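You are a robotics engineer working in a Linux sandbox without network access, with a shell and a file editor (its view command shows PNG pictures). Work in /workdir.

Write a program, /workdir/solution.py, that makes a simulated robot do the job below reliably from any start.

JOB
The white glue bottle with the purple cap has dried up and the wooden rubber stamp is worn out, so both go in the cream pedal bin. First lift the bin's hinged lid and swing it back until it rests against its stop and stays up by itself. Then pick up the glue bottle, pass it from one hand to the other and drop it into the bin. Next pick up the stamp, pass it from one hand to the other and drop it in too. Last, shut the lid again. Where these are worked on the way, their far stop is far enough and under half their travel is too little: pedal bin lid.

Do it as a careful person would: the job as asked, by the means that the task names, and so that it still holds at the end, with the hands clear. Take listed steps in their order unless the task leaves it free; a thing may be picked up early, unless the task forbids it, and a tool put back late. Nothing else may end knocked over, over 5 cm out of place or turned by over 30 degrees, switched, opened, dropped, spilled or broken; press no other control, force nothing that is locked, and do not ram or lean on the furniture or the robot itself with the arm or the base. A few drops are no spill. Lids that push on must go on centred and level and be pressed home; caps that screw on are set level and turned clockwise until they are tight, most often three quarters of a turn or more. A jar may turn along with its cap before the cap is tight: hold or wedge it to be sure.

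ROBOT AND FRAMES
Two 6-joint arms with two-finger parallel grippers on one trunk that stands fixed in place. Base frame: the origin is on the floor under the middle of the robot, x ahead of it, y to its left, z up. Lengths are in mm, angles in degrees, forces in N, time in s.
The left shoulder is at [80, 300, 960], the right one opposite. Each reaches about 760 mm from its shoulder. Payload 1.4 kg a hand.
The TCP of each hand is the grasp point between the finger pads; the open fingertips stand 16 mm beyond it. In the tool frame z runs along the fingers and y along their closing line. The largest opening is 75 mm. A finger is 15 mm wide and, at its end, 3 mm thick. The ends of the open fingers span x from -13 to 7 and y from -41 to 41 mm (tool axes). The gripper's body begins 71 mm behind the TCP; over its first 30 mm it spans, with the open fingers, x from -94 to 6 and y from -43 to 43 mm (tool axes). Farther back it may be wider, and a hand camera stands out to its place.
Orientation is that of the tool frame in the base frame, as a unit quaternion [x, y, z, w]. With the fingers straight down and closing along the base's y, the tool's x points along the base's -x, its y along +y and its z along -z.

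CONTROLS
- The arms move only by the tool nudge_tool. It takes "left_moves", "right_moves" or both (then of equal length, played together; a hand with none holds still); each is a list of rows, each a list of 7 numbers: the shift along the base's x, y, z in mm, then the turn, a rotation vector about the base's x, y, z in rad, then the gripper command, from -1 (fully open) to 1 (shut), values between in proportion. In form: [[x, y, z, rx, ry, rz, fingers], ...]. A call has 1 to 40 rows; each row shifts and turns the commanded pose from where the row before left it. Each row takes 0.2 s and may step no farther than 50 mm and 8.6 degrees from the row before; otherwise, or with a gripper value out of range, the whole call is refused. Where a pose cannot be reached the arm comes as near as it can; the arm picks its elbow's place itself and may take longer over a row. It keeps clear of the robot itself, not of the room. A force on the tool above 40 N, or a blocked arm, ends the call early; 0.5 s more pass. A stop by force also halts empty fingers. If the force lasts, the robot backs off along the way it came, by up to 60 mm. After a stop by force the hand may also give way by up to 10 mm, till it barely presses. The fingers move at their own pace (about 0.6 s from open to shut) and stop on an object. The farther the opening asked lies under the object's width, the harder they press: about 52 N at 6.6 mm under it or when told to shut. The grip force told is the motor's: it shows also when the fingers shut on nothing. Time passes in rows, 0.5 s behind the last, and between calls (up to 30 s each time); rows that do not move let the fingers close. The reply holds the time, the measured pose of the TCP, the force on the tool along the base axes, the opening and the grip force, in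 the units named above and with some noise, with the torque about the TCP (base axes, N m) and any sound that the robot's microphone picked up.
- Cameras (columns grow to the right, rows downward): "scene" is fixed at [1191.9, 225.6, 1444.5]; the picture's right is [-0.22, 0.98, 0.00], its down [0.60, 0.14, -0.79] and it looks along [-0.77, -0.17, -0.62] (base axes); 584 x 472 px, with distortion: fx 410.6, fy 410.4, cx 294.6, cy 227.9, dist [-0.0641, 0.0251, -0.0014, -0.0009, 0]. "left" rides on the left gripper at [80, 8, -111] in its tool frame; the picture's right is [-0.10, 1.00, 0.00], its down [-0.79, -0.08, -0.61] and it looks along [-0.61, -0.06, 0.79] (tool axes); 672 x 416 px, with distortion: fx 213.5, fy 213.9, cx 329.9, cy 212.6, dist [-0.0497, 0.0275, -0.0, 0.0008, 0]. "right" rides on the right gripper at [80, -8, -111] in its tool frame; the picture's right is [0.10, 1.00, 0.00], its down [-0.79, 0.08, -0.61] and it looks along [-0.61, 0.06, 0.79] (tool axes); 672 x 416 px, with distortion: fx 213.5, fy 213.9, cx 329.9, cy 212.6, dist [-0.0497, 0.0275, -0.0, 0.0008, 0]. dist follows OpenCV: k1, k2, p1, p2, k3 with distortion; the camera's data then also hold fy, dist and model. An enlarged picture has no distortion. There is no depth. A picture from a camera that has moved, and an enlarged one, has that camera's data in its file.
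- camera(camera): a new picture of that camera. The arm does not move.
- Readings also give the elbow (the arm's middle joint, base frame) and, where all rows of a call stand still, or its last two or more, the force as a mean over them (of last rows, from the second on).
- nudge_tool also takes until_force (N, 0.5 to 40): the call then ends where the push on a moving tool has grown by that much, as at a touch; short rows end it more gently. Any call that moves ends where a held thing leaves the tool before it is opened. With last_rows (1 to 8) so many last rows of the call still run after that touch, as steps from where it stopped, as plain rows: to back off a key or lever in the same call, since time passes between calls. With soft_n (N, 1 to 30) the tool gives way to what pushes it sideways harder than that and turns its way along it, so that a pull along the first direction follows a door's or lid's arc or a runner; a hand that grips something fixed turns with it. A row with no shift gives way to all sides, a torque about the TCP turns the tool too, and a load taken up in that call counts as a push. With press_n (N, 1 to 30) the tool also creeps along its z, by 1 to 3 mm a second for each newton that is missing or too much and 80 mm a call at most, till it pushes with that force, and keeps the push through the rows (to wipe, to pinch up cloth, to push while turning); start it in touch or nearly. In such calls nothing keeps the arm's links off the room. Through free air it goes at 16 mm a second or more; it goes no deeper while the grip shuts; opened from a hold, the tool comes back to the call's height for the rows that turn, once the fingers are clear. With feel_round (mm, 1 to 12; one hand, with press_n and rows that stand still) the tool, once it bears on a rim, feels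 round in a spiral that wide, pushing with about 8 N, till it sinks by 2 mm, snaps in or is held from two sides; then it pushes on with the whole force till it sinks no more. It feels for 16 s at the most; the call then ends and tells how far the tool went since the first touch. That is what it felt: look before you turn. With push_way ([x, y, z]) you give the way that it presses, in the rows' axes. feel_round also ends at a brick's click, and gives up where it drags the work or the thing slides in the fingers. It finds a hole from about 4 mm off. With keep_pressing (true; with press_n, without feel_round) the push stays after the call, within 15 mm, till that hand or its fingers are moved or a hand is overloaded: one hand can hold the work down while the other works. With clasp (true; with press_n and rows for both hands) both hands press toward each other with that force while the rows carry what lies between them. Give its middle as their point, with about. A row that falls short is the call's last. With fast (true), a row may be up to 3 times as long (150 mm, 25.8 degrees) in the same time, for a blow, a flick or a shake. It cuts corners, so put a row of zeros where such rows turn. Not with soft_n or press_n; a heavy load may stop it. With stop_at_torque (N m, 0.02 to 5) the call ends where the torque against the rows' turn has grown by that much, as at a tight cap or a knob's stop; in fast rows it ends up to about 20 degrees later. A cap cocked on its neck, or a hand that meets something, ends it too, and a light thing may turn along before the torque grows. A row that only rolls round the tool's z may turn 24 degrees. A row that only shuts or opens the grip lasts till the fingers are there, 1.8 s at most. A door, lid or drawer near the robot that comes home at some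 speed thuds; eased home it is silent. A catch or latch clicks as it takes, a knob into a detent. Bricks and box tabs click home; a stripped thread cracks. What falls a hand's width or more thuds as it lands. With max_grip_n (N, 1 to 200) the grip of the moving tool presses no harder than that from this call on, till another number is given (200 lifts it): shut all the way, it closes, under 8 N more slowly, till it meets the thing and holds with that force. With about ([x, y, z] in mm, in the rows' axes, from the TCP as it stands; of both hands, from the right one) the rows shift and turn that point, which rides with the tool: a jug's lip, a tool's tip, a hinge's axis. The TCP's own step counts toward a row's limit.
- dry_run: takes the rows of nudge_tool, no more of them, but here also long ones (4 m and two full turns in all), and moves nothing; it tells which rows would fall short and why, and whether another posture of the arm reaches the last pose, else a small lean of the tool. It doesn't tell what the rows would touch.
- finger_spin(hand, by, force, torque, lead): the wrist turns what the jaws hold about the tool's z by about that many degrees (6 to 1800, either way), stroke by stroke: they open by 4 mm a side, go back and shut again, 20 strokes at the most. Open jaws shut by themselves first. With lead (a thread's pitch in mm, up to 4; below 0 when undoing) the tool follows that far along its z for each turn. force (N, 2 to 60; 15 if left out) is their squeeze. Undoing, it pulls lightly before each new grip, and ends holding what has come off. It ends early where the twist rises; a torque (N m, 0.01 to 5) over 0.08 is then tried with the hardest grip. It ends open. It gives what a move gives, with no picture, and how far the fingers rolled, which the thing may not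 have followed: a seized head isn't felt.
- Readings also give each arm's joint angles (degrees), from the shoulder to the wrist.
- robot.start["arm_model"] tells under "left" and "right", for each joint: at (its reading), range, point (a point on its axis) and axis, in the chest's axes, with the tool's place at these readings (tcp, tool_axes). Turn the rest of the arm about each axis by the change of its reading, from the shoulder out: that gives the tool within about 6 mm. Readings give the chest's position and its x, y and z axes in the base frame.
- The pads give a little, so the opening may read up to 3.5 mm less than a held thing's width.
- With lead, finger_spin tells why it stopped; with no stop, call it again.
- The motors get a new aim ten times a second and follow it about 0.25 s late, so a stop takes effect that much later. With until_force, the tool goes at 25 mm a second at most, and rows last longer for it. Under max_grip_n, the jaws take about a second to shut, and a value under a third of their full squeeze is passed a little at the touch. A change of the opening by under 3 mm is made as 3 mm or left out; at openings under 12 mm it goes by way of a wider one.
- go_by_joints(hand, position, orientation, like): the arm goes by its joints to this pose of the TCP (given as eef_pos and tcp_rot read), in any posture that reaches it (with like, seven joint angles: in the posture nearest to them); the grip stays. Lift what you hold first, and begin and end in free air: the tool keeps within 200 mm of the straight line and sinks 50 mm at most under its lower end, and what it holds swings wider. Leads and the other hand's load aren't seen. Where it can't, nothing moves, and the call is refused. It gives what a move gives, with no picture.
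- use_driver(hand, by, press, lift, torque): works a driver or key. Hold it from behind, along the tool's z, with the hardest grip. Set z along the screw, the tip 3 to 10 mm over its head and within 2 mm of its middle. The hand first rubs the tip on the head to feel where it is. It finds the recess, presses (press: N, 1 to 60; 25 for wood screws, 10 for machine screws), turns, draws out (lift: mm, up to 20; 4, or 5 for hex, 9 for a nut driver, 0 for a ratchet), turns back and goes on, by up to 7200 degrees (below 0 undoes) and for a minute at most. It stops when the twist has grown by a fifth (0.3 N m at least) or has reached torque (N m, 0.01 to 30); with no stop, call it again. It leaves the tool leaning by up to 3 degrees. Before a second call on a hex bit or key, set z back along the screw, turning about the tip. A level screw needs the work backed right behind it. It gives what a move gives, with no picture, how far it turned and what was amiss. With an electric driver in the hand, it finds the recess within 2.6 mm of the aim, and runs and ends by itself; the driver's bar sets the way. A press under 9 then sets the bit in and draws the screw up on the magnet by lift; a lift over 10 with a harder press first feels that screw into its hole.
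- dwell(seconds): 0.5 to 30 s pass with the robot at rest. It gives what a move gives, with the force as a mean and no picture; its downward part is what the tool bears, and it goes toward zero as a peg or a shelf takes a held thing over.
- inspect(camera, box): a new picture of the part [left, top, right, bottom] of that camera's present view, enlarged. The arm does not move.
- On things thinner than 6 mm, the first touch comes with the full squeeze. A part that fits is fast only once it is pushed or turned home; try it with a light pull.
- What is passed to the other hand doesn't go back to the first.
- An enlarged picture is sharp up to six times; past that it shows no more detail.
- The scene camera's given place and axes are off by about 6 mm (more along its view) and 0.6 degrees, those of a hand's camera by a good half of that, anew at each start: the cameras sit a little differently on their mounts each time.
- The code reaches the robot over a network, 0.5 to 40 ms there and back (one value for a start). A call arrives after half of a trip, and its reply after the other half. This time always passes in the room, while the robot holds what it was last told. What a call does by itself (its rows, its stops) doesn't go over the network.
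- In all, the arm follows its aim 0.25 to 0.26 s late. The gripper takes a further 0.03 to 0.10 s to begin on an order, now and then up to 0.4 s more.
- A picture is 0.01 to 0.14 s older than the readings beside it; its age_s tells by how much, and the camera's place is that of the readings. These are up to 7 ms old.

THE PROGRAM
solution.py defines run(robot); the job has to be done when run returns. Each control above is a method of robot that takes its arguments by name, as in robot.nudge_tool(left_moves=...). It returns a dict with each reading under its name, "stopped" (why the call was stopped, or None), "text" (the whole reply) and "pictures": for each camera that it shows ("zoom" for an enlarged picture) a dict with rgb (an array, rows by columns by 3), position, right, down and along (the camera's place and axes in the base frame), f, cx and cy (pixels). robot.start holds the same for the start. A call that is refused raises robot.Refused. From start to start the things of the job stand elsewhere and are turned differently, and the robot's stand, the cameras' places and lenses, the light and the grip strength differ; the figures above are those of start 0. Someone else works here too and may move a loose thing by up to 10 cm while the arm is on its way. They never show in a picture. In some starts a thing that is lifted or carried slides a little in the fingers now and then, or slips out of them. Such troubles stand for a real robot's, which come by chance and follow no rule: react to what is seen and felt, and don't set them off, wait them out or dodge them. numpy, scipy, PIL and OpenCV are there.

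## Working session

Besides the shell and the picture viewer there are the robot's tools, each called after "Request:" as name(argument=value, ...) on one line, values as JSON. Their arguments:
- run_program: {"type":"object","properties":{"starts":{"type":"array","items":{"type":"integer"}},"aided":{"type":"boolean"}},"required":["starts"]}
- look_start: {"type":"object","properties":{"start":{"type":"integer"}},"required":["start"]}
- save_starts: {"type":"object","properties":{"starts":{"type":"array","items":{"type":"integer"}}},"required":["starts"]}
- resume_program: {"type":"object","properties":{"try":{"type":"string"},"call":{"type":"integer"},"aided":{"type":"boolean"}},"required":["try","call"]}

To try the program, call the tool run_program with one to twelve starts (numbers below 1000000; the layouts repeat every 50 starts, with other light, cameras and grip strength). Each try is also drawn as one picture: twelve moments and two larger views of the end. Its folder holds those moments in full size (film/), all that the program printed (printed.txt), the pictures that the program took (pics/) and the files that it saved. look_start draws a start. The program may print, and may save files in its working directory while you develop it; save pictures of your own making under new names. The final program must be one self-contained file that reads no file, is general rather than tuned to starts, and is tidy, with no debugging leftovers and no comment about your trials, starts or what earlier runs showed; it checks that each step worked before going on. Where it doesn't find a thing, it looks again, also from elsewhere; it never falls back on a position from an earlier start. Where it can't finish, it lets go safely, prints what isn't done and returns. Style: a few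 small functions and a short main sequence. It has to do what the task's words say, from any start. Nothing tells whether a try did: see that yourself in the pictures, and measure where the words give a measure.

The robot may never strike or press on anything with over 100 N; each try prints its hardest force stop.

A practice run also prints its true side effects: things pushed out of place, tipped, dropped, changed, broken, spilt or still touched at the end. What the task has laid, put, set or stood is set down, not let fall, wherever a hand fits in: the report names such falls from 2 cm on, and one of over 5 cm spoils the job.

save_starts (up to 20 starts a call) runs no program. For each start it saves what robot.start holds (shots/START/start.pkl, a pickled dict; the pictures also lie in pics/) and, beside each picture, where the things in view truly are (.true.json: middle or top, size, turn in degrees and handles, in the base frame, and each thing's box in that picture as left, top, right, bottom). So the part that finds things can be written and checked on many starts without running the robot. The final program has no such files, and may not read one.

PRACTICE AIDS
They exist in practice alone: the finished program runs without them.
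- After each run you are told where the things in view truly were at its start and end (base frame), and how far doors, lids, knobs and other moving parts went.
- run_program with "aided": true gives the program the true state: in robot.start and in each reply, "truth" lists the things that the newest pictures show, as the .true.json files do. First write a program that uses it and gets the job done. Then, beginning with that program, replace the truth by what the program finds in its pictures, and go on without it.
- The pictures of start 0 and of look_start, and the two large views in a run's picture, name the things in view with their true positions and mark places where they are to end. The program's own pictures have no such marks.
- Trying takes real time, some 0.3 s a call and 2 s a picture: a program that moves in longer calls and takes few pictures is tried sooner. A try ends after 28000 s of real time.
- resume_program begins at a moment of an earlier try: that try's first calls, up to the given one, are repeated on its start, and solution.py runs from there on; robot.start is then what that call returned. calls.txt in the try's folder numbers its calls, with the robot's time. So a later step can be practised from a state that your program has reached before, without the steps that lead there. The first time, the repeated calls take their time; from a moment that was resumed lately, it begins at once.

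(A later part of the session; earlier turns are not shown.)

```bash
cd /workdir/dev && ls -la && cat a_geom.py
```

```text
total 124
drwxr-xr-x 2 agent agent  4096 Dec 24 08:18 .
drwxr-xr-x 8 agent agent  4096 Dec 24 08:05 ..
-rw-r--r-- 1 agent agent 10327 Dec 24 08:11 a_geom.py
-rw-r--r-- 1 agent agent  5672 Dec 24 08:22 aided.py
-rw-r--r-- 1 agent agent  9530 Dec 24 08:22 b_move.py
-rw-r--r-- 1 agent agent  2943 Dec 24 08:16 base.py
-rw-r--r-- 1 agent agent  5825 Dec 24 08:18 c_fit.py
-rw-r--r-- 1 agent agent   790 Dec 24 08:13 c_see0.py
-rw-r--r-- 1 agent agent  2710 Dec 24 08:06 lib.py
-rw-r--r-- 1 agent agent   509 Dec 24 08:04 mont.py
-rw-r--r-- 1 agent agent  1184 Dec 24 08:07 p2.py
-rw-r--r-- 1 agent agent   773 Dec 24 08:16 p3.py
-rw-r--r-- 1 agent agent   964 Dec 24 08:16 show.py
-rw-r--r-- 1 agent agent   832 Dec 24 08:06 t1.py
-rw-r--r-- 1 agent agent   823 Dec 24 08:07 t2.py
-rw-r--r-- 1 agent agent  1721 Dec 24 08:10 t3.py
-rw-r--r-- 1 agent agent  1035 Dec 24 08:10 t4.py
-rw-r--r-- 1 agent agent   578 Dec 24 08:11 t5.py
-rw-r--r-- 1 agent agent  2283 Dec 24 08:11 t6.py
-rw-r--r-- 1 agent agent   587 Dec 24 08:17 t7.py
-rw-r--r-- 1 agent agent   268 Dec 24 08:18 t8.py
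-rw-r--r-- 1 agent agent   566 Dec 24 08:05 tile.py
-rw-r--r-- 1 agent agent   545 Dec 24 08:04 tr.py
-rw-r--r-- 1 agent agent   511 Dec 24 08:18 v1.py
-rw-r--r-- 1 agent agent  1661 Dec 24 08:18 vis.py
"""Open the pedal bin, pass the glue bottle and the stamp from hand to hand into it, shut it.

Lengths are in mm and angles in degrees. Poses are 4 x 4 matrices in the base frame; most
functions also take stacks of them.
"""
from dataclasses import dataclass

import cv2
import numpy as np
from numpy.linalg import inv, norm
from scipy.spatial import cKDTree
from scipy.spatial.transform import Rotation

X, Y, Z = np.eye(3)
OTHER = {"left": "right", "right": "left"}
WIDE = 75.0                         # the largest opening of a hand
rng = np.random.default_rng(0)


class Trouble(Exception):
    """A step did not work."""


# ---------------------------------------------------------------- poses

def unit(v):
    return v / np.maximum(norm(v, axis=-1, keepdims=True), 1e-9)


def dot(a, b):
    return (a * b).sum(-1)


def pose(position=(0, 0, 0), rotvec=(0, 0, 0)):
    position, rotvec = np.broadcast_arrays(position, np.radians(rotvec))
    out = np.zeros(position.shape[:-1] + (4, 4))
    turns = Rotation.from_rotvec(np.array(rotvec).reshape(-1, 3)).as_matrix()
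    out[..., :3, :3] = turns.reshape(position.shape + (3,))
    out[..., :3, 3], out[..., 3, 3] = position, 1
    return out


def turn(axis, angle):
    return pose(rotvec=np.multiply.outer(angle, axis))


def origin(poses):
    return poses[..., :3, 3]


def spin(poses):
    """The rotation vector of each pose."""
    turns = Rotation.from_matrix(poses[..., :3, :3].reshape(-1, 3, 3))
    return turns.as_rotvec(degrees=True).reshape(poses.shape[:-2] + (3,))


def place(poses, points):
    """Points given in a frame, for each pose of that frame."""
    return np.atleast_2d(points) @ np.swapaxes(poses[..., :3, :3], -1, -2) + poses[..., None, :3, 3]


def moved(poses, shift=(0, 0, 0), rotvec=(0, 0, 0)):
    """Poses shifted, and turned about their own origin, in the base axes."""
    return pose(origin(poses) + shift, rotvec) @ pose(-origin(poses)) @ poses


def change(a, b):
    """The shift and the turn that lead from pose a to pose b."""
    return origin(b) - origin(a), spin(b @ inv(a))


def between(a, b, shares):
    """Poses at these shares of the straight way from a to b."""
    shift, rotvec = (v[..., None, :] * shares[:, None] for v in change(a, b))
    return moved(a[..., None, :, :], shift, rotvec)


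def aim(heading, dip, roll=0):
    """A tool pointing at this heading and so far below level; at roll 0 its camera is below."""
    return turn(Z, heading) @ turn(Y, np.add(dip, 90)) @ turn(Z, roll)


def back(poses, length):
    """Tool poses drawn back along the fingers."""
    return poses @ pose(-length * Z)


# ---------------------------------------------------------------- shapes

def solid(*sections, middle=(0, 0)):
    """Rings of surface points from sections (height, half length, half width, squareness)."""
    angle = np.linspace(0, 2 * np.pi, 64, endpoint=False)
    ways = np.stack([np.cos(angle), np.sin(angle)], 1)
    return np.array([np.c_[middle + ways / norm(ways, power, axis=1)[:, None] * (a, b), np.full(64, z)]
                     for z, a, b, power in sections])


def lathed(*sections):
    """A round solid from sections (height, radius)."""
    return solid(*[(z, r, r, 2) for z, r in sections])


@dataclass(eq=False)
class Thing:
    """A loose thing. Its frame has the origin under its foot, x along its long side and z up."""
    name: str
    parts: list                     # (colour, solid); the first colour is the one to search for
    balls: np.ndarray               # balls (x, y, z, radius) that cover it
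    rests: np.ndarray               # the poses in which it rests on a level top at height 0
    head: float                     # height of its round head, which the first hand takes
    head_width: float
    foot: float = 0                 # height at which the second hand takes it by its flat sides
    foot_width: float = 0


BOTTLE = Thing(
    "glue bottle",
    [("purple", lathed((135, 14.7), (151, 14.7), (151.1, 8), (175, 3.7))),
     ("white", solid((0, 29, 17, 3), (6, 33, 21, 3), (104, 33, 21, 3), (112, 30, 19.5, 3),
                     (122, 20, 15, 2.5), (129, 13.5, 13, 2), (135, 13, 13, 2)))],
    np.array([(x, 0, z, 23) for x in (-13, 13) for z in (20, 45, 70, 95)]
             + [(0, 0, 122, 20), (0, 0, 143, 17), (0, 0, 167, 9)]),
    np.array([pose(), pose(21 * Z, 90 * X), pose(33 * Z, 90 * Y)]),
    head=143, head_width=29, foot=45, foot_width=42)
STAMP = Thing(
    "stamp",
    [("wood", solid((4, 31, 16, 12), (19, 31, 16, 12))),
     ("wood", lathed((19, 10), (25, 8), (35, 7.7), (45, 11), (54, 15), (62, 16), (69, 14),
                     (75, 8), (78, 1)))],
    np.array([(-16, 0, 12, 20), (16, 0, 12, 20), (0, 0, 36, 10), (0, 0, 61, 17)]),
    np.array([pose(), pose(16 * Z, 90 * X), pose(35.5 * Z, 108 * Y)]),
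    head=60, head_width=32, foot=10, foot_width=32)
JAR = Thing(
    "glue jar",
    [("green", lathed((46, 30), (57, 30))), ("white", lathed((0, 28), (46, 28)))],
    np.array([(x, y, z, 22) for x in (-11, 11) for y in (-11, 11) for z in (16, 41)]),
    np.array([pose()]), head=52, head_width=60)

# The bin's frame has its origin in the middle of the rim, with y toward the lid's tab.
RIM, BIN_RADIUS, LID_STOP = 789, 128, 94
HINGE = np.array([0, -125, 0])
TAB = np.array([0, 140, 2])
BIN_PARTS = [("cream", lathed((-320, 123), (-8, 125))), ("dark", lathed((-8, 127), (-1, 127)))]
LID_PARTS = [("dark", solid((0, 37, 14, 10), (4, 37, 14, 10), middle=(0, 134))),
             ("cream", lathed((0, 127), (10, 127), (20, 118), (28, 90), (34, 45), (35, 1)))]
TOP = 715                                           # height of the chest's top
TOP_AREA = np.array([(-160, -785), (265, -165)])    # two of its corners, from the bin


def lid_turn(angle):
    """The lid's pose in the bin's frame."""
    return pose(HINGE) @ turn(X, angle) @ pose(-HINGE)


def balls_at(poses, balls):
    centres = place(poses, balls[:, :3])
    return np.concatenate([centres, np.broadcast_to(balls[:, 3:], centres.shape[:-1] + (1,))], -1)


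def ball_gap(balls, others):
    """The least free space between two sets of balls."""
    a, b = balls[..., :3], others[..., :3]
    square = dot(a, a)[..., None] + dot(b, b)[..., None, :] - 2 * a @ np.swapaxes(b, -1, -2)
    return (np.sqrt(np.abs(square)) - balls[..., 3:] - others[..., None, :, 3]).min((-1, -2))


def outside(*excess):
    """The distance from a solid, given how far a point lies beyond each of its bounds."""
    excess = np.array(excess)
    return norm(np.maximum(excess, 0), axis=0) + np.minimum(excess.max(0), 0)


# ---------------------------------------------------------------- the arm's model

ARM_FOOT = {"left": np.array([60, 300, 960]), "right": np.array([60, -300, 960])}
UPPER_ARM, FOREARM, WRIST_LINK, WRIST = 264, 252.2, 74, (-44, 0, -166.3)


def hand_balls(gap):
    """Balls that cover a hand, in the tool frame; they grow with the doubt about its tilt."""
    finger = [(0, 2, 8, 8), (-5, 3, -8, 12), (-9, 7, -30, 16), (-10, 12, -57, 18),
              (-42, 12, -60, 18), (-76, 12, -66, 18)]
    balls = [(x, side * (gap / 2 + y), z, r) for x, y, z, r in finger for side in (-1, 1)]
    balls += [(x, y, -88, 25) for x in (-17, -71) for y in (-24, 24)]
    balls += [(-48, 0, -120, 36), (-44, 0, -165, 34)]
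    balls += [(87, 0, -120, 21), (52, 0, -120, 10), (18, 0, -120, 10)]
    balls = np.array(balls, float)
    balls[:, 3] += 0.04 * norm(balls[:, :3], axis=1)
    return balls


def posture(side, tools):
    """For tool poses: how far the joints stay from their ends, and balls that cover the arm."""
    wrist = place(tools, WRIST)[..., 0, :]
    out = unit((wrist - ARM_FOOT[side]) * (1, 1, 0))
    across = np.cross(Z, out)
    sideways = dot(tools[..., :3, 2], across)
    link = unit(tools[..., :3, 2] - sideways[..., None] * across)
    wrist_axis = np.cross(link, across)
    shoulder, knuckle = ARM_FOOT[side] + 20 * out, wrist - WRIST_LINK * link
    reach = knuckle - shoulder
    cosine = (dot(reach, reach) - UPPER_ARM ** 2 - FOREARM ** 2) / (2 * UPPER_ARM * FOREARM)
    bend = np.arccos(np.clip(cosine, -1, 1))
    lean = (np.arctan2(dot(reach, out), reach[..., 2])
            - np.arctan2(FOREARM * np.sin(bend), UPPER_ARM + FOREARM * np.cos(bend)))
    nod = np.arctan2(-link[..., 2], dot(link, out)) + np.pi / 2 - lean - bend
    swing = np.arcsin(np.clip(sideways, -1, 1))
    roll = np.arccos(np.clip(-dot(tools[..., :3, 0], wrist_axis), -1, 1))
    joints = np.degrees(np.stack([lean, bend, nod, swing, roll], -1))
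    slack = np.minimum(joints - (-88, 15, -74, -78, -118), (118, 161, 101, 78, 118) - joints).min(-1)
    elbow = shoulder + UPPER_ARM * (np.sin(lean)[..., None] * out + np.cos(lean)[..., None] * Z)
    centres = [wrist + 45 * wrist_axis, (shoulder + elbow) / 2]
    centres += [elbow + share * (knuckle - elbow) for share in np.linspace(0, 1, 5)]
    centres = np.stack(centres, -2)
    return slack, np.concatenate([centres, np.full(centres.shape[:-1] + (1,), 48)], -1)


class Room:
    """What is known of the bin and of the things on the chest."""

    def __init__(self):
        self.bin, self.lid_angle, self.things = None, 0, {}

    def gap(self, balls, but=None):
        """The free space between balls and the furniture, the robot's beam and the things."""
        centres = balls[..., :3]
        x, y, z = np.moveaxis(centres - origin(self.bin), -1, 0)
        u, v, w = np.moveaxis(place(inv(self.bin @ lid_turn(self.lid_angle)), centres), -1, 0)
        distance = np.min([
            outside(-self.inside_top(centres) - 20, centres[..., 2] - TOP),
            outside(centres[..., 0] - 190, centres[..., 2] - 880),
            outside(np.abs(np.hypot(x, y) - BIN_RADIUS + 6) - 8, z),
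            outside(np.hypot(u, v) - BIN_RADIUS, -w, w - 36 + np.minimum(u * u + v * v, 16000) / 1000),
            outside(np.abs(u) - 37, np.abs(v) - 150, np.abs(w) - 5)], 0)
        gaps = [ball_gap(balls, balls_at(at, thing.balls))
                for thing, at in self.things.items() if thing is not but]
        return np.min([(distance - balls[..., 3]).min(-1)] + gaps, 0)

    def inside_top(self, points):
        """How far points lie within the edges of the chest's top."""
        flat = (points - origin(self.bin))[..., :2]
        return np.minimum(flat - TOP_AREA[0], TOP_AREA[1] - flat).min(-1)
```

```bash
cd /workdir/dev && cat b_move.py && cat c_fit.py
```

```text
# ---------------------------------------------------------------- moving

class Arms:
    """The two arms: their readings, what they hold, and motion that keeps clear of the room."""

    def __init__(self, robot, room):
        self.robot, self.room, self.reading = robot, room, robot.start
        self.asked = {side: self.opening(side) for side in OTHER}
        self.loads = {}             # side: (thing, its pose in the tool frame)

    def tool(self, side):
        rotation = Rotation.from_quat(self.reading[side + "_tcp_rot"])
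        return pose(self.reading[side + "_eef_pos"], rotation.as_rotvec(degrees=True))

    def opening(self, side):
        return self.reading[side + "_finger_gap"]

    def body(self, side, tools, opening=None):
        """The joints' slack, and balls that cover the arm, the hand and its load."""
        slack, arm = posture(side, tools)
        balls = [arm, balls_at(tools, hand_balls(opening or self.opening(side)))]
        if side in self.loads:
            thing, in_hand = self.loads[side]
            balls.append(balls_at(tools @ in_hand, thing.balls))
        return slack, np.concatenate(balls, -2)

    def margin(self, side, tools, opening=None, but=None):
        """The free space round the arm at each pose; below 0 where it collides or cannot reach."""
        slack, balls = self.body(side, tools, opening)
        other = self.body(OTHER[side], self.tool(OTHER[side]))[1]
        return np.min([3 * slack, self.room.gap(balls, but), ball_gap(balls, other)], 0)

    def route(self, side, goal, wanted=18):
        """A short, free way to the goal: straight, or through two poses drawn at random."""
        start = self.tool(side)
        shares = np.linspace(0, 1, 13)[1:]
        ends = self.margin(side, np.array([start, goal]))
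        for spread in (1, 1, 2, 2, 3, 3, 4, 4, 5, 5):
            size = spread * np.linspace(0, 1, 150)[:, None, None]
            shift = rng.normal(size=(150, 1, 3)) + rng.normal(0, 0.6, (150, 2, 3)) + 0.4 * Z
            vias = moved(between(start, goal, np.array([0.25, 0.75])),
                         35 * size * shift, 7 * size * rng.normal(size=(150, 2, 3)))
            ways = np.concatenate([np.tile(start, (150, 1, 1, 1)), vias, np.tile(goal, (150, 1, 1, 1))], 1)
            shift, rotvec = change(ways[:, :-1], ways[:, 1:])
            for way in ways[np.argsort((norm(shift, axis=-1) + 2 * norm(rotvec, axis=-1)).sum(1))]:
                tools = between(way[:-1], way[1:], shares).reshape(-1, 4, 4)
                away = norm(origin(tools)[:, None] - origin(way[[0, -1]]), axis=-1)
                if (self.margin(side, tools) > np.minimum(wanted, (ends - 2 + away / 8).min(1))).all():
                    return way[1:]
            wanted -= 1
        raise Trouble(f"no free way for the {side} arm")

    def send(self, side, steps, openings=None, **options):
        """Play steps (shift, turn), with these openings or else the one last asked for."""
        openings = np.full(len(steps), self.asked[side]) if openings is None else openings
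        self.asked[side] = openings[-1]
        rows = np.c_[steps[:, :3], np.radians(steps[:, 3:]), np.clip(1 - 2 * openings / WIDE, -1, 1)].tolist()
        for first in range(0, len(rows), 40):
            self.reading = self.robot.nudge_tool(**{side + "_moves": rows[first:first + 40]}, **options)
            self.check_loads()
            if self.reading["stopped"]:
                raise Trouble(f"the {side} arm was stopped: {self.reading['stopped']}")

    def check_loads(self):
        for side, (thing, _) in list(self.loads.items()):
            if self.opening(side) < 6:
                del self.loads[side]
                raise Trouble(f"the {thing.name} slipped out of the {side} hand")

    def follow(self, side, tools, speed=150):
        """Go through the poses in straight lines, easing in and out."""
        tools = np.array([self.tool(side), *tools])
        shift, rotvec = change(tools[:-1], tools[1:])
        rows = np.maximum(norm(shift, axis=1) / (0.2 * speed), norm(rotvec, axis=1) / 8) + 1e-6
        marks = np.r_[0, np.cumsum(rows)]
        pace = np.r_[0.3, 0.7, np.ones(int(marks[-1])), 0.7, 0.3] if marks[-1] > 1 else np.ones(1)
        stops = np.interp(np.r_[0, np.cumsum(pace)] / pace.sum() * marks[-1], marks, range(len(marks)))
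        leg = np.minimum(stops.astype(int), len(rows) - 1)
        share = (stops - leg)[:, None]
        way = moved(tools[leg], share * shift[leg], share * rotvec[leg])
        self.send(side, np.hstack(change(way[:-1], way[1:])))

    def settle(self, side, goal):
        """Make up for the sag and friction of the joints."""
        for _ in range(7):
            if norm(origin(goal) - origin(self.tool(side))) > 2:
                self.follow(side, [goal], speed=50)

    def go(self, side, goal):
        self.follow(side, self.route(side, goal))

    def grip(self, side, opening, force=200):
        """Ask for an opening and tell the one that was reached."""
        self.loads.pop(side, None)
        self.send(side, np.zeros((2, 6)), np.full(2, opening), max_grip_n=force)
        return self.opening(side)

    def ease_open(self, side, opening):
        openings = np.arange(max(self.opening(side), 9) + 3.5, opening + 4, 3.5)
        self.send(side, np.zeros((len(openings), 6)), openings, max_grip_n=200)


# ---------------------------------------------------------------- choosing poses

REST = {"left": pose((330, 380, 1010)) @ aim(-10, 40), "right": pose((380, -330, 1040)) @ aim(0, 50)}


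def best(candidates, margins, costs, what):
    """The candidate with enough free space and the least cost."""
    if not (margins > 0).any():
        raise Trouble(f"no room to {what}")
    return candidates[np.where(margins > 0, costs - 3 * np.minimum(margins, 25), np.inf).argmin()]


def hover(grasps):
    """The pose from which a hand comes down to a grasp on the chest."""
    return moved(back(grasps, 45), 30 * Z)


def head_grasp(arms, side, thing, at):
    """A grasp across the thing's head, in the thing's frame, and the opening to come with."""
    heading, dip, short = np.meshgrid(np.arange(0, 360, 7.5), np.arange(0, 166, 7.5), (0, 5, 9))
    grasps = (pose(thing.head * Z) @ aim(heading, dip) @ pose(-short[..., None] * Z)).reshape(-1, 4, 4)
    tools, opening = at @ grasps, thing.head_width + 30
    steep = np.degrees(np.arcsin(np.clip(-tools[:, 2, 2], -1, 1)))
    costs = (0.6 * np.abs(steep - 70) + 60 * np.abs(tools[:, 2, 1]) + 3.5 * short.ravel()
             + 0.15 * norm(change(REST[side], tools)[1], axis=-1))
    keep = (steep > 35) & (posture(side, tools)[0] > 2)
    margins = np.minimum(arms.margin(side, tools[keep], opening, thing),
                         arms.margin(side, hover(tools[keep]), opening, thing))
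    return best(grasps[keep], margins, costs[keep], f"grasp the {thing.name}"), opening


def meeting(arms, count=60000):
    """Where the right hand offers its load, and the left hand's grasp in the thing's frame.

    The thing is offered as upright as can be and low over the chest, where a fall does no harm.
    """
    room, (thing, in_hand) = arms.room, arms.loads["right"]
    corner = np.r_[origin(room.bin)[:2] + TOP_AREA.diagonal(), TOP]
    tilt = rng.normal(0, 1, (count, 3)) * (1, 1, 0) * rng.choice([20, 70], (count, 1))
    middle = corner + rng.uniform((10, -260, 70), (220, -30, 260), (count, 3))
    held = pose(middle, tilt) @ turn(Z, rng.uniform(0, 360, count)) @ pose(-thing.head / 2 * Z)
    dip = rng.uniform(-180, 0, count)
    grasps = pose(thing.foot * Z) @ aim(rng.choice([0, 180], count), dip)
    giver, taker = held @ inv(in_hand), held @ grasps
    stages = [("right", giver), ("right", back(giver, 70)), ("left", taker), ("left", back(taker, 80))]
    slack = np.min([posture(side, tools)[0] for side, tools in stages], 0)
    costs = (0.25 * norm(tilt, axis=1) + 0.25 * middle[:, 2]
             - 0.4 * np.minimum(room.inside_top(middle), 130) - np.minimum(slack, 20))
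    keep = np.flatnonzero(slack > 8)
    keep = keep[np.argsort(costs[keep])[:4000]]
    right, right_away, left, left_away = (
        np.concatenate([posture(side, tools[keep])[1], balls_at(tools[keep], hand_balls(WIDE))], 1)
        for side, tools in stages)
    load = balls_at(held[keep], thing.balls)
    margins = np.min([room.gap(balls) - 12 for balls in (right, right_away, left, left_away, load)]
                     + [1.5 * ball_gap(right, left), ball_gap(right, left_away), ball_gap(right_away, left)], 0)
    chosen = best(keep, margins, costs[keep], f"pass the {thing.name}")
    return giver[chosen], grasps[chosen]


def over_bin(arms, count=6000):
    """A pose of the left hand that holds its load inside the bin's mouth."""
    thing, in_hand = arms.loads["left"]
    turns = aim(*rng.uniform((-70, 20, -90), (40, 90, 90), (count, 3)).T)
    offset = rng.uniform((-20, -10, -60), (20, 30, 40), (count, 3))
    tools = moved(turns, origin(arms.room.bin) + offset - place(turns @ in_hand, thing.head / 2 * Z)[:, 0])
    margins = np.min([arms.margin("left", moved(tools, up * Z), WIDE) for up in (0, 50, 100)], 0)
    costs = 0.3 * offset[:, 2] + 0.2 * norm(change(arms.tool("left"), tools)[1], axis=-1)
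    return best(tools, margins - 5, costs, f"hold the {thing.name} in the bin")


def at_tab(angle):
    """The left hand's pose, in the bin's frame, with the lid's tab between its fingers."""
    dip = np.interp(angle, (0, 25), (17, 0))
    return lid_turn(angle) @ pose(TAB + (-18, 3, 0)) @ aim(-31, dip, -90)


# ---------------------------------------------------------------- fitting shapes to pictures

def ramp(value, low, high):
    return np.clip((value - low) / (high - low), 0, 1)


def likeness(colour, tones):
    """How much like the named colour the tones (logarithms of red, green and blue) are."""
    red, green, blue = np.moveaxis(tones, -1, 0)
    if colour == "purple":
        return ramp(blue - green, 0.2, 0.45) * ramp(red - green, 0, 0.15)
    if colour == "green":
        return ramp(green - red, 0.1, 0.3)
    if colour == "wood":
        return np.maximum(ramp(green - blue, 0.1, 0.25) * ramp(red - green, -0.05, 0.05), ramp(green, 5.4, 5.5))
    return ramp(np.minimum(green, blue), 3.6, 4.4)


def edge_match(colour, inner, outer):
    """How well the tones on the two sides of an outline suit a part of that colour, 0 to 1."""
    if colour == "dark":
        return np.tanh(np.maximum((outer - inner).mean(-1), 0) / 0.5)
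    step = inner - outer
    light = step.mean(-1)
    contrast = np.hypot(light, 2.5 * norm(step - light[..., None], axis=-1))
    return likeness(colour, inner) * contrast / (contrast + 0.2)


class View:
    """A picture with its camera."""

    def __init__(self, picture, mount_error=(0, 0, 0)):
        axes = Rotation.from_matrix(np.array([picture[k] for k in ("right", "down", "along")]).T)
        self.pose = pose(picture["position"], axes.as_rotvec(degrees=True)) @ pose(mount_error)
        self.focal = np.array([picture["f"], picture.get("fy", picture["f"])])
        self.centre = np.array([picture["cx"], picture["cy"]])
        self.dist = picture.get("dist", (0, 0))
        self.size = np.array(picture["rgb"].shape[1::-1])
        self.tones = np.log(np.asarray(picture["rgb"], np.float32) + 10)

    def bulge(self, flat):
        square = np.minimum(dot(flat, flat), 4)[..., None]
        return 1 + square * (self.dist[0] + square * self.dist[1])

    def depth(self, points):
        return np.maximum((points - origin(self.pose)) @ self.pose[:3, 2], 10)

    def pixels(self, points):
        flat = (points - origin(self.pose)) @ self.pose[:3, :2] / self.depth(points)[..., None]
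        return self.centre + self.focal * flat * self.bulge(flat)

    def points(self, pixels, depths):
        flat = seen = (pixels - self.centre) / self.focal
        for _ in range(5):
            flat = seen / self.bulge(flat)
        return place(self.pose, np.c_[flat, np.ones(len(flat))] * depths[:, None])

    def shows(self, pixels):
        return ((pixels > 2) & (pixels < self.size - 3)).all(-1)

    def outline(self, parts, at):
        """The outline of the parts at a pose: by colour, points in their frame and normals."""
        colours = list(dict.fromkeys(colour for colour, _ in parts))
        labels = np.zeros(self.size[::-1], np.uint8)
        slices = [(colour, place(at, rings[k:k + 2].reshape(-1, 3)))
                  for colour, rings in parts for k in range(len(rings) - 1)]
        for colour, points in sorted(slices, key=lambda s: -norm(s[1].mean(0) - origin(self.pose))):
            hull = cv2.convexHull(np.int32(16 * self.pixels(points)))
            cv2.fillConvexPoly(labels, hull, 1 + colours.index(colour), shift=4)
        found = []
        for label, colour in enumerate(colours, 1):
            surface = place(at, np.vstack([r.reshape(-1, 3) for c, r in parts if c == colour]))
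            for line in cv2.findContours(np.uint8(labels == label), cv2.RETR_EXTERNAL, cv2.CHAIN_APPROX_NONE)[0]:
                line = line[:, 0].astype(float)
                normals = unit(np.roll(line, -3, 0) - np.roll(line, 3, 0))[:, ::-1] * (-1, 1)
                keep = np.flatnonzero(self.shows(line))[::1 + len(line) // 110]
                if len(keep) > 8:
                    nearest = cKDTree(self.pixels(surface)).query(line[keep])[1]
                    points = self.points(line[keep], self.depth(surface[nearest]))
                    found.append((colour, place(inv(at), points), normals[keep]))
        return found

    def scorer(self, parts, at, grain):
        """A function that rates poses near this one by edges about grain mm wide."""
        outline = self.outline(parts, at)
        width = max(1.2, grain * self.focal[0] / self.depth(origin(at)))
        tones = cv2.blur(cv2.blur(self.tones, (int(width) | 1,) * 2), (int(1.4 * width + 1) | 1,) * 2)

        def score(poses):
            marks = [np.zeros((len(poses), 1))]
            for colour, points, normals in outline:
                pixels = self.pixels(place(poses, points))
                marks.append(edge_match(colour, *(sample(tones, pixels + way * width * normals) for way in (-1, 1))))
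            return np.hstack(marks).mean(1)
        return score


def sample(image, pixels):
    return cv2.remap(image, np.float32(pixels), None, cv2.INTER_LINEAR, borderMode=cv2.BORDER_REPLICATE)


def fit(view, parts, guess, doubt, grains=(5, 3, 2, 1.2, 0.7, 0.5)):
    """Draw a guessed pose to the edges in the view. Returns the pose and its score, 0 to 1.

    doubt tells how far off the guess may be: shifts along, then turns about, the base axes.
    """
    def poses(errors):
        return moved(guess, errors[..., :3] * doubt[:3], errors[..., 3:] * doubt[3:])

    error, spread = np.zeros(6), np.eye(6)
    for grain in grains:
        score = view.scorer(parts, poses(error), grain)
        spread = spread + np.diag(np.minimum(grain / np.array(doubt), 0.5) ** 2)
        for _ in range(3):
            errors = rng.multivariate_normal(error, spread, 300)
            chosen = errors[np.argsort(0.004 * dot(errors, errors) - score(poses(errors)))[:25]]
            error, spread = chosen.mean(0), (chosen - error).T @ (chosen - error) / len(chosen)
    found = poses(error)
    return found, view.scorer(parts, found, grains[-1])(found[None])[0]
```

```bash
cd /workdir/dev && cat c_see0.py aided.py vis.py v1.py lib.py t6.py show.py
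```

```text
class View:
    def __init__(self, picture):
        axes = Rotation.from_matrix(np.array([picture[k] for k in ("right", "down", "along")]).T)
        self.pose = pose(picture["position"], axes.as_rotvec(degrees=True))
        self.focal = np.array([picture["f"], picture.get("fy", picture["f"])])
        self.centre = np.array([picture["cx"], picture["cy"]])
        self.dist = np.array(picture.get("dist", np.zeros(5)), float)
        self.size = np.array(picture["rgb"].shape[1::-1])
    def pixels(self, points):
        local = place(inv(self.pose), points)
        flat = local[..., :2] / np.maximum(local[..., 2:], 10)
        square = np.minimum(dot(flat, flat), 4)[..., None]
        return self.centre + self.focal * flat * (1 + square * (self.dist[0] + square * self.dist[1]))
import pickle
np.set_printoptions(precision=1,suppress=True,linewidth=170)
_F=open('dbg.txt','w')
import builtins
def print(*a):
    builtins.print(*a,file=_F,flush=True)
    if str(a[0]) in ('TROUBLE','MOVED'): builtins.print(*a)
class Spy:
    def __init__(s,r): s.r=r; s.start=r.start; s.T={}; s.log=[]; s.last=r.start; s.tr(r.start)
    def tr(s,r):
        for t in r.get('truth',[]): s.T[t['name']]=t
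    def nudge_tool(s,**k):
        r=s.last=s.r.nudge_tool(**k); h=list(k)[0][:-6]
        odd=[l for l in r['text'].split('\n') if not l.startswith(('left_','right_','chest','time')) and 'allow' not in l]
        print('   ',h,len(k[h+'_moves']),'t',r['time'],r[h+'_eef_pos'],'F',r[h+'_ft_force'],'gap',r['left_finger_gap'],r['right_finger_gap'],r[h+'_grip_force'],r['stopped'] or '',odd or '')
        return r
    def look(s,cam,pt,rad,tag,wide=False):
        if cam=='scene' and not wide: p=s.start['pictures']['scene']
        elif rad and not wide and not tag.startswith('hover'):
            p=dict(s.start['pictures'][cam]); tl=lambda r: pose(r[cam+'_eef_pos'],Rotation.from_quat(r[cam+'_tcp_rot']).as_rotvec(degrees=True))
            C=tl(s.last)@inv(tl(s.start))@View(p).pose; p.update(position=C[:3,3],right=C[:3,0],down=C[:3,1],along=C[:3,2])
        else:
            r=s.r.camera(camera=cam); s.tr(r); p=r['pictures'][cam]; s.keep(tag,cam,p)
        if not rad: return
        v=View(p); c=v.pixels(pt)[0]; h=np.clip(rad*v.focal[0]/place(inv(v.pose),pt)[0,2]/v.size[1],1/12,.5)*v.size
        c=np.clip(c,h,v.size-h); r=s.r.inspect(camera=cam,box=[int(a) for a in np.r_[c-h,c+h]]); s.tr(r); s.keep(tag,cam+'z',r['pictures']['zoom'])
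    def keep(s,tag,cam,p):
        p=dict(p); p['rgb']=cv2.imencode('.png',p['rgb'])[1]
        s.log.append(dict(tag=tag,cam=cam,pic=p,truth=dict(s.T),now={k:v for k,v in s.last.items() if k!='pictures'},guess=getattr(s,'guess',None)))
NAMES={BOTTLE:'glue bottle',STAMP:'rubber stamp',JAR:'glue jar'}
def run(robot):
    r=Spy(robot)
    try: job(r)
    except Trouble as e:
        print('TROUBLE',e); robot.dwell(seconds=1); r.look('scene',None,0,'trouble',True); r.look('right',None,0,'trouble',True)
        for n in ('glue bottle','rubber stamp'): print(r.T[n]); r.look('scene',np.array(r.T[n]['centre']),120,'trouble '+n)
    finally: pickle.dump(r.log,open('log.pkl','wb'))
def job(r):
    room=Room(); a=Arms(r,room)
    room.bin=pose([*r.T['pedal bin']['centre'][:2],RIM])
    def tp(th): t=r.T[NAMES[th]]; return pose([*t['centre'][:2],TOP],t['yaw']*Z)
    for th in NAMES: room.things[th]=tp(th)
    for h in OTHER: a.follow(h,[moved(a.tool(h),60*Z),REST[h]])
    for h in ('scene','left','right'): r.look(h,None,0,'rest',True)
    for h in OTHER: r.look(h,place(a.tool(h),16*Z)[0],35,'tips')
    r.look('scene',origin(room.bin),170,'bin')
    for th in NAMES: r.look('scene',place(room.things[th],th.head/2*Z)[0],120,'find '+th.name)
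    def swing(a0,a1):
        r.guess=room.bin@lid_turn(a0); tab=place(r.guess,TAB)[0]; g=room.bin@at_tab(a0)
        a.go('left',moved(back(g,55),r.guess[:3,2]*35)); r.look('left',tab,75,f'tabfar {a0}')
        a.asked['left']=45; a.follow('left',[back(g,45)]); a.follow('left',[back(g,15)],60); r.look('left',tab,55,f'tabnear {a0}')
        a.follow('left',[g],50); a.settle('left',g); a.grip('left',0,14); r.look('left',tab,55,f'tab {a0}')
        an=np.linspace(a0,a1+(0 if a1 else 4),25)
        for k in range(0,24,8):
            a.follow('left',room.bin@at_tab(an[k+1:k+9]),80); r.guess=room.bin@lid_turn(an[k+8]); r.look('left',place(r.guess,TAB)[0],55,f'tab {an[k+8]}'); print('LID',an[k+8],r.T['pedal bin lid']['now'],r.T['pedal bin']['centre'])
        a.follow('left',[room.bin@at_tab(95 if a1 else -3)],20); a.ease_open('left',40); a.follow('left',[back(a.tool('left'),55)],100); room.lid_angle=a1; a.asked['left']=75; a.go('left',REST['left'])
        r.look('scene',origin(room.bin)+100*Z,250,f'lid {a1}',True); r.look('left',None,0,f'lid {a1}'); print('LID',r.T['pedal bin lid']['now'])
        if abs(r.T['pedal bin lid']['now']-a1)>3: raise Trouble('lid')
    swing(0,94)
    for th in (BOTTLE,STAMP):
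        rad=th.head*.7+20
        for _ in range(3):
            at=r.guess=room.things[th]; g,o=head_grasp(a,'right',th,at); a.go('right',hover(at@g)); r.look('right',place(at,th.head*.6*Z)[0],rad,'hover '+th.name)
            room.things[th]=tp(th)
            if norm(origin(at)-origin(tp(th)))<3: break
            print('MOVED',origin(at),origin(tp(th)))
        a.asked['right']=o; a.follow('right',[at@g],80); a.settle('right',at@g); r.look('right',place(at,th.head*.7*Z)[0],rad*.8,'atgrasp '+th.name)
        print('GRIP',a.grip('right',0)); a.loads['right']=(th,inv(g)); del room.things[th]; a.follow('right',[moved(at@g,35*Z)],80)
        gi,gr=meeting(a); a.go('right',gi); H=r.guess=a.tool('right')@inv(g); r.look('right',place(H,th.head*.6*Z)[0],rad,'held '+th.name)
        a.go('left',back(H@gr,80)); r.look('left',place(H,th.head*.5*Z)[0],rad,'offer '+th.name)
        t=r.T[NAMES[th]]; print('OFFER err',t['centre']-place(H,t['size'][2]/2*Z)[0],t,np.degrees(np.arccos(H[2,2])))
        a.follow('left',[H@gr],80); a.settle('left',H@gr); r.look('left',place(H,th.head*.4*Z)[0],rad,'take '+th.name); print('GRIP2',a.grip('left',0)); 
        a.loads['left']=(th,inv(gr)); a.grip('right',75)
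        a.follow('right',[back(a.tool('right'),70)],100); a.go('right',REST['right'])
        d=over_bin(a); a.go('left',moved(d,100*Z)); a.follow('left',[d],100); r.look('left',None,0,'inbin '+th.name); a.grip('left',75); r.look('left',None,0,'dropped '+th.name); a.follow('left',[moved(d,100*Z)]); a.go('left',REST['left'])
    swing(94,0)
import pickle,glob,re,time,sys,json
exec(open('/workdir/dev/a_geom.py').read()+open('/workdir/dev/b_move.py').read()+open('/workdir/dev/c_fit.py').read())
np.set_printoptions(precision=1,suppress=True,linewidth=170,floatmode='fixed')
def entries(g,tag,cam):
    for d in sorted(sum([glob.glob('/workdir/runs/'+x+'/log.pkl') for x in g.split(',')],[])):
        for k,e in enumerate(pickle.load(open(d,'rb'))):
            if re.search(tag,e['tag']) and re.fullmatch(cam,e['cam']):
                e['pic']['rgb']=cv2.imdecode(e['pic']['rgb'],1); e['id']=d.split('/')[3].split('start')[1]+f'/{k}'; yield e
def tool(e,h): return pose(e['now'][h+'_eef_pos'],Rotation.from_quat(e['now'][h+'_tcp_rot']).as_rotvec(degrees=True))
IM=[]
def draw(pic,v,sets,text='',crop=True,size=300):
    im=np.ascontiguousarray(pic['rgb'][:,:,::-1]).copy(); P=[]
    for parts,at,col in sets:
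        for c,p,n in v.outline(parts,at): P+=[(uv,col) for uv in v.pixels(place(at,p))]
    A=np.array([p for p,_ in P]) if P and crop else np.array([[0,0],v.size])
    m=(A.min(0)+A.max(0))/2; h=(A.max(0)-A.min(0)).max()/2*(1.25 if crop else 1); s=size/2/h
    im=cv2.warpAffine(im,np.array([[s,0,size/2-s*m[0]],[0,s,size/2-s*m[1]]]),(size,size))
    for uv,col in P: cv2.circle(im,tuple(int(round(a*4)) for a in (uv-m)*s+size/2),3,col,-1,cv2.LINE_AA,2)
    cv2.putText(im,text,(2,12),0,.42,(255,255,0),1); IM.append(im)
def flush(n=5,out='/workdir/view/a.png'):
    while len(IM)%n: IM.append(IM[0]*0)
    cv2.imwrite(out,np.vstack([np.hstack(IM[k:k+n]) for k in range(0,len(IM),n)])); IM.clear()
NAMES={BOTTLE:'glue bottle',STAMP:'rubber stamp',JAR:'glue jar'}
G=(0,255,0);RED=(0,0,255)
exec(open('vis.py').read())
for e in entries('004*','^(find|hover|atgrasp|held|offer|take)','.*z'):
    th=[t for t in NAMES if e['tag'].endswith(t.name)][0]; t=e['truth'][NAMES[th]]
    g=e['guess'] if e['cam']!='scenez' else pose([*t['centre'][:2],TOP],t['yaw']*Z)
    v=View(e['pic']); t0=time.time(); at,s=fit(v,th.parts,g,(12,12,.1,.1,.1,10) if e['cam']=='scenez' else (8,8,8,3,3,8))
    print(e['tag'],round(s,2),*change(g,at),round(time.time()-t0,2)); draw(e['pic'],v,[(th.parts,at,G)],e['tag'])
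flush()
import numpy as np, cv2, json, pickle
from scipy.spatial.transform import Rotation as Rot
from scipy.optimize import least_squares
np.set_printoptions(precision=1,suppress=True,linewidth=170)
def start(i): return pickle.load(open(f'/workdir/shots/{i}/start.pkl','rb'))
def truth(i,cams=('left','right','scene')):
    T={}
    for c in cams:
        for t in json.load(open(f'/workdir/shots/{i}/pics/000_{c}.true.json'))['things']: T[t['name']]=t
    return T
def loadpic(path):
    p=json.load(open(path[:-4]+'.json'))
    p={k:(np.array(v) if isinstance(v,list) else v) for k,v in p.items()}
    p['rgb']=cv2.imread(path)[:,:,::-1].copy(); return p
def camR(p): return Rot.from_matrix(np.array([p['right'],p['down'],p['along']]).T).as_matrix()
def proj(p,X,R=None,t=None):
    R=camR(p) if R is None else R; t=p['position'] if t is None else t
    c=(np.asarray(X,float)-t)@R
    x,y=c[...,0]/c[...,2],c[...,1]/c[...,2]
    k1,k2,p1,p2,k3=p.get('dist',np.zeros(5)); r=x*x+y*y; g=1+k1*r+k2*r*r+k3*r**3
    u=x*g+2*p1*x*y+p2*(r+2*x*x); v=y*g+p1*(r+2*y*y)+2*p2*x*y
    return np.stack([p['f']*u+p['cx'],p.get('fy',p['f'])*v+p['cy']],-1)
def ray(p,uv):
    K=np.array([[p['f'],0,p['cx']],[0,p.get('fy',p['f']),p['cy']],[0,0,1]])
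    n=cv2.undistortPointsIter(np.asarray(uv,float).reshape(-1,1,2),K,np.array(p.get('dist',np.zeros(5)),float),None,None,(3,50,1e-9)).reshape(-1,2)
    d=np.c_[n,np.ones(len(n))]@camR(p).T
    return (d/np.linalg.norm(d,axis=1)[:,None]).reshape(np.shape(uv)[:-1]+(3,))
def onz(p,uv,z):
    d=ray(p,uv); return p['position']+d*((z-p['position'][2])/d[...,2:3])
class Kin:
    def __init__(s,m):
        k=[0,1,3,4,5,6]
        s.at=np.radians(m['at'])[k]; s.lo,s.hi=np.radians(m['range'])[k].T
        s.pt=np.array(m['point'])[k]+[0,0,960]; s.ax=np.array(m['axis'])[k]; s.ax/=np.linalg.norm(s.ax,axis=1)[:,None]
        s.p=np.array(m['tcp'])+[0,0,960]; s.R=Rot.from_matrix(np.array(m['tool_axes']).T).as_matrix()
    def fk(s,q):
        Rs=Rot.from_rotvec(s.ax*(q-s.at)[:,None]).as_matrix()
        R=np.eye(3);t=np.zeros(3);P=[];A=[]
        for i in range(6):
            P.append(R@s.pt[i]+t);A.append(R@s.ax[i])
            t=t+R@(s.pt[i]-Rs[i]@s.pt[i]);R=R@Rs[i]
        return R@s.p+t,R@s.R,np.array(P),np.array(A)
    def ik(s,p,R,q=None,n=60):
        q=s.at.copy() if q is None else q.copy()
        for _ in range(n):
            p1,R1,P,A=s.fk(q)
            e=np.r_[p-p1,200*Rot.from_matrix(R@R1.T).as_rotvec()]
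            if np.linalg.norm(e)<.1: break
            J=np.c_[np.cross(A,p1-P),200*A].T
            d=J.T@np.linalg.solve(J@J.T+25*np.eye(6),e)
            d*=min(1,.4/np.abs(d).max())
            q=np.clip(q+d,s.lo,s.hi)
        return q,np.linalg.norm(e)
from lib import *
import time,sys
exec(open('a_geom.py').read()+open('b_move.py').read())
class Fake:
    def __init__(s,st): s.start=st; s.r=dict(st); s.n=0
    def nudge_tool(s,**k):
        (n,rows),=k.items(); h=n[:-6]; r=s.r=dict(s.r)
        for row in rows:
            assert norm(row[:3])<50 and norm(row[3:6])<np.radians(8.6)
            r[h+'_eef_pos']=np.add(r[h+'_eef_pos'],row[:3]); r[h+'_tcp_rot']=(Rot.from_rotvec(row[3:6])*Rot.from_quat(r[h+'_tcp_rot'])).as_quat()
            r[h+'_finger_gap']=max(30,(1-row[6])*37.5); s.n+=1
        return r
def hd(T): z=T[:3,2]; return np.array([np.degrees(np.arctan2(z[1],z[0])),np.degrees(np.arcsin(-z[2]))]).round()
for i in map(int,sys.argv[1:]):
    T=truth(i); room=Room(); f=Fake(start(i)); a=Arms(f,room); t0=time.time()
    room.bin=pose([*T['pedal bin']['centre'][:2],RIM])
    for th,n in ((BOTTLE,'glue bottle'),(STAMP,'rubber stamp'),(JAR,'glue jar')): room.things[th]=pose([*T[n]['centre'][:2],TOP],T[n]['yaw']*Z)
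    for h in OTHER: a.follow(h,[REST[h]])
    print(i,'lid slack',posture('left',room.bin@at_tab(np.arange(0,95,2)))[0].min().round())
    room.lid_angle=94
    for th in (BOTTLE,STAMP):
      try:
        at=room.things[th]; g,o=head_grasp(a,'right',th,at); a.go('right',hover(at@g)); m=a.margin('right',at@g,o,th)
        a.follow('right',[at@g]); a.grip('right',0); a.loads['right']=(th,inv(g)); del room.things[th]; a.follow('right',[moved(at@g,35*Z)])
        gi,gr=meeting(a); n0=f.n; a.go('right',gi); n1=f.n; H=gi@inv(g); a.go('left',back(H@gr,80)); a.follow('left',[H@gr]); a.grip('left',0); a.grip('right',o)
        mm=ball_gap(a.body('left',H@gr)[1],a.body('right',gi)[1])
        a.follow('right',[back(gi,70)]); a.loads['left']=(th,inv(gr)); a.go('right',REST['right'])
        d=over_bin(a); n2=f.n; a.go('left',moved(d,100*Z)); n3=f.n; a.follow('left',[d]); a.grip('left',75); a.follow('left',[moved(d,100*Z)]); a.go('left',REST['left'])
        print('  pick',hd(at@g),m.round(),'meet',origin(H).round(),'in',room.inside_top(place(H,th.head/2*Z)).round(),'tilt',np.degrees(np.arccos(H[2,2])).round(),hd(gi),hd(H@gr),hd(gr)[1],'gap',mm.round(),'drop',(origin(d)-origin(room.bin)).round(),hd(d),'rows',n1-n0,n3-n2,round(time.time()-t0))
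      except Trouble as e: print('  ',e); break
import sys,pickle,cv2,numpy as np,re,glob
# show.py run-glob tag-regex cam-regex cols scale
ims=[]
for d in sorted(sum([glob.glob('/workdir/runs/'+g+'/log.pkl') for g in sys.argv[1].split(',')],[])):
  for k,e in enumerate(pickle.load(open(d,'rb'))):
    if re.search(sys.argv[2],e['tag']) and re.fullmatch(sys.argv[3],e['cam']):
        im=cv2.imdecode(e['pic']['rgb'],1)[:,:,::-1]; c=np.zeros((476,672,3),np.uint8); c[:im.shape[0],:im.shape[1]]=im[:476,:672]
        for uv in e.get('dots',[]): cv2.circle(c,(int(uv[0]),int(uv[1])),2,(0,255,0),-1)
        s=float(sys.argv[5]); c=cv2.resize(c,None,fx=s,fy=s,interpolation=cv2.INTER_AREA)
        cv2.putText(c,d.split('/')[3].split('start')[1]+f' {k} '+e['tag'][:30]+e.get('note',''),(3,c.shape[0]-5),0,0.45,(0,255,255),1); ims.append(c)
n=int(sys.argv[4]); print(len(ims))
while len(ims)%n: ims.append(ims[0]*0)
cv2.imwrite('/workdir/view/a.png',np.vstack([np.hstack(ims[k:k+n]) for k in range(0,len(ims),n)]))
```

```bash
cd /workdir/runs && ls; for s in 1 5; do echo == $s; cut -c1-220 007_start$s/dbg.txt | grep -n -E "LID|TROUBLE|left the|\[\'" ; done; echo; grep -h -o -E "\['.*" 007_*/dbg.txt | cut -c1-150 | sort | uniq -c | sort -rn | head -20
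```

```text
002_start0
003_start0
004_start0
005_start0
006_start0
006_start10
006_start2
006_start3
007_start1
007_start13
007_start16
007_start18
007_start19
007_start4
007_start5
007_start6
007_start7
007_start8
== 1
9:LID 31.333333333333332 26.9 [539.0, 270.0, 612.0]
11:LID 62.666666666666664 61.8 [539.0, 270.0, 612.0]
13:LID 94.0 93.4 [539.0, 270.0, 612.0]
18:LID 94.0
68:LID 64.0 62.9 [539.0, 269.0, 612.0]
69:    left 12 t 147.6 [521.1, 305.3, 1008.1] F [-1.4, 0.5, 3.0] gap 4.9 75.1 35.9 stopped in row 5 (left hand): the held thing left the tool; the commanded pose is now the measured one ['stopped in row 5 (left hand): the h
70:TROUBLE the left arm was stopped: stopped in row 5 (left hand): the held thing left the tool; the commanded pose is now the measured one
== 5
9:LID 31.333333333333332 27.7 [489.0, 170.0, 612.0]
11:LID 62.666666666666664 61.4 [489.0, 170.0, 612.0]
13:LID 94.0 93.6 [489.0, 170.0, 612.0]
18:LID 90.4
19:TROUBLE lid

     14 ['heard: thud']
      1 ['stopped in row 6 (right hand): the held thing left the tool; the commanded pose is now the measured one']
      1 ['stopped in row 5 (left hand): the held thing left the tool; the commanded pose is now the measured one']
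      1 ['heard: thud, thud']
```

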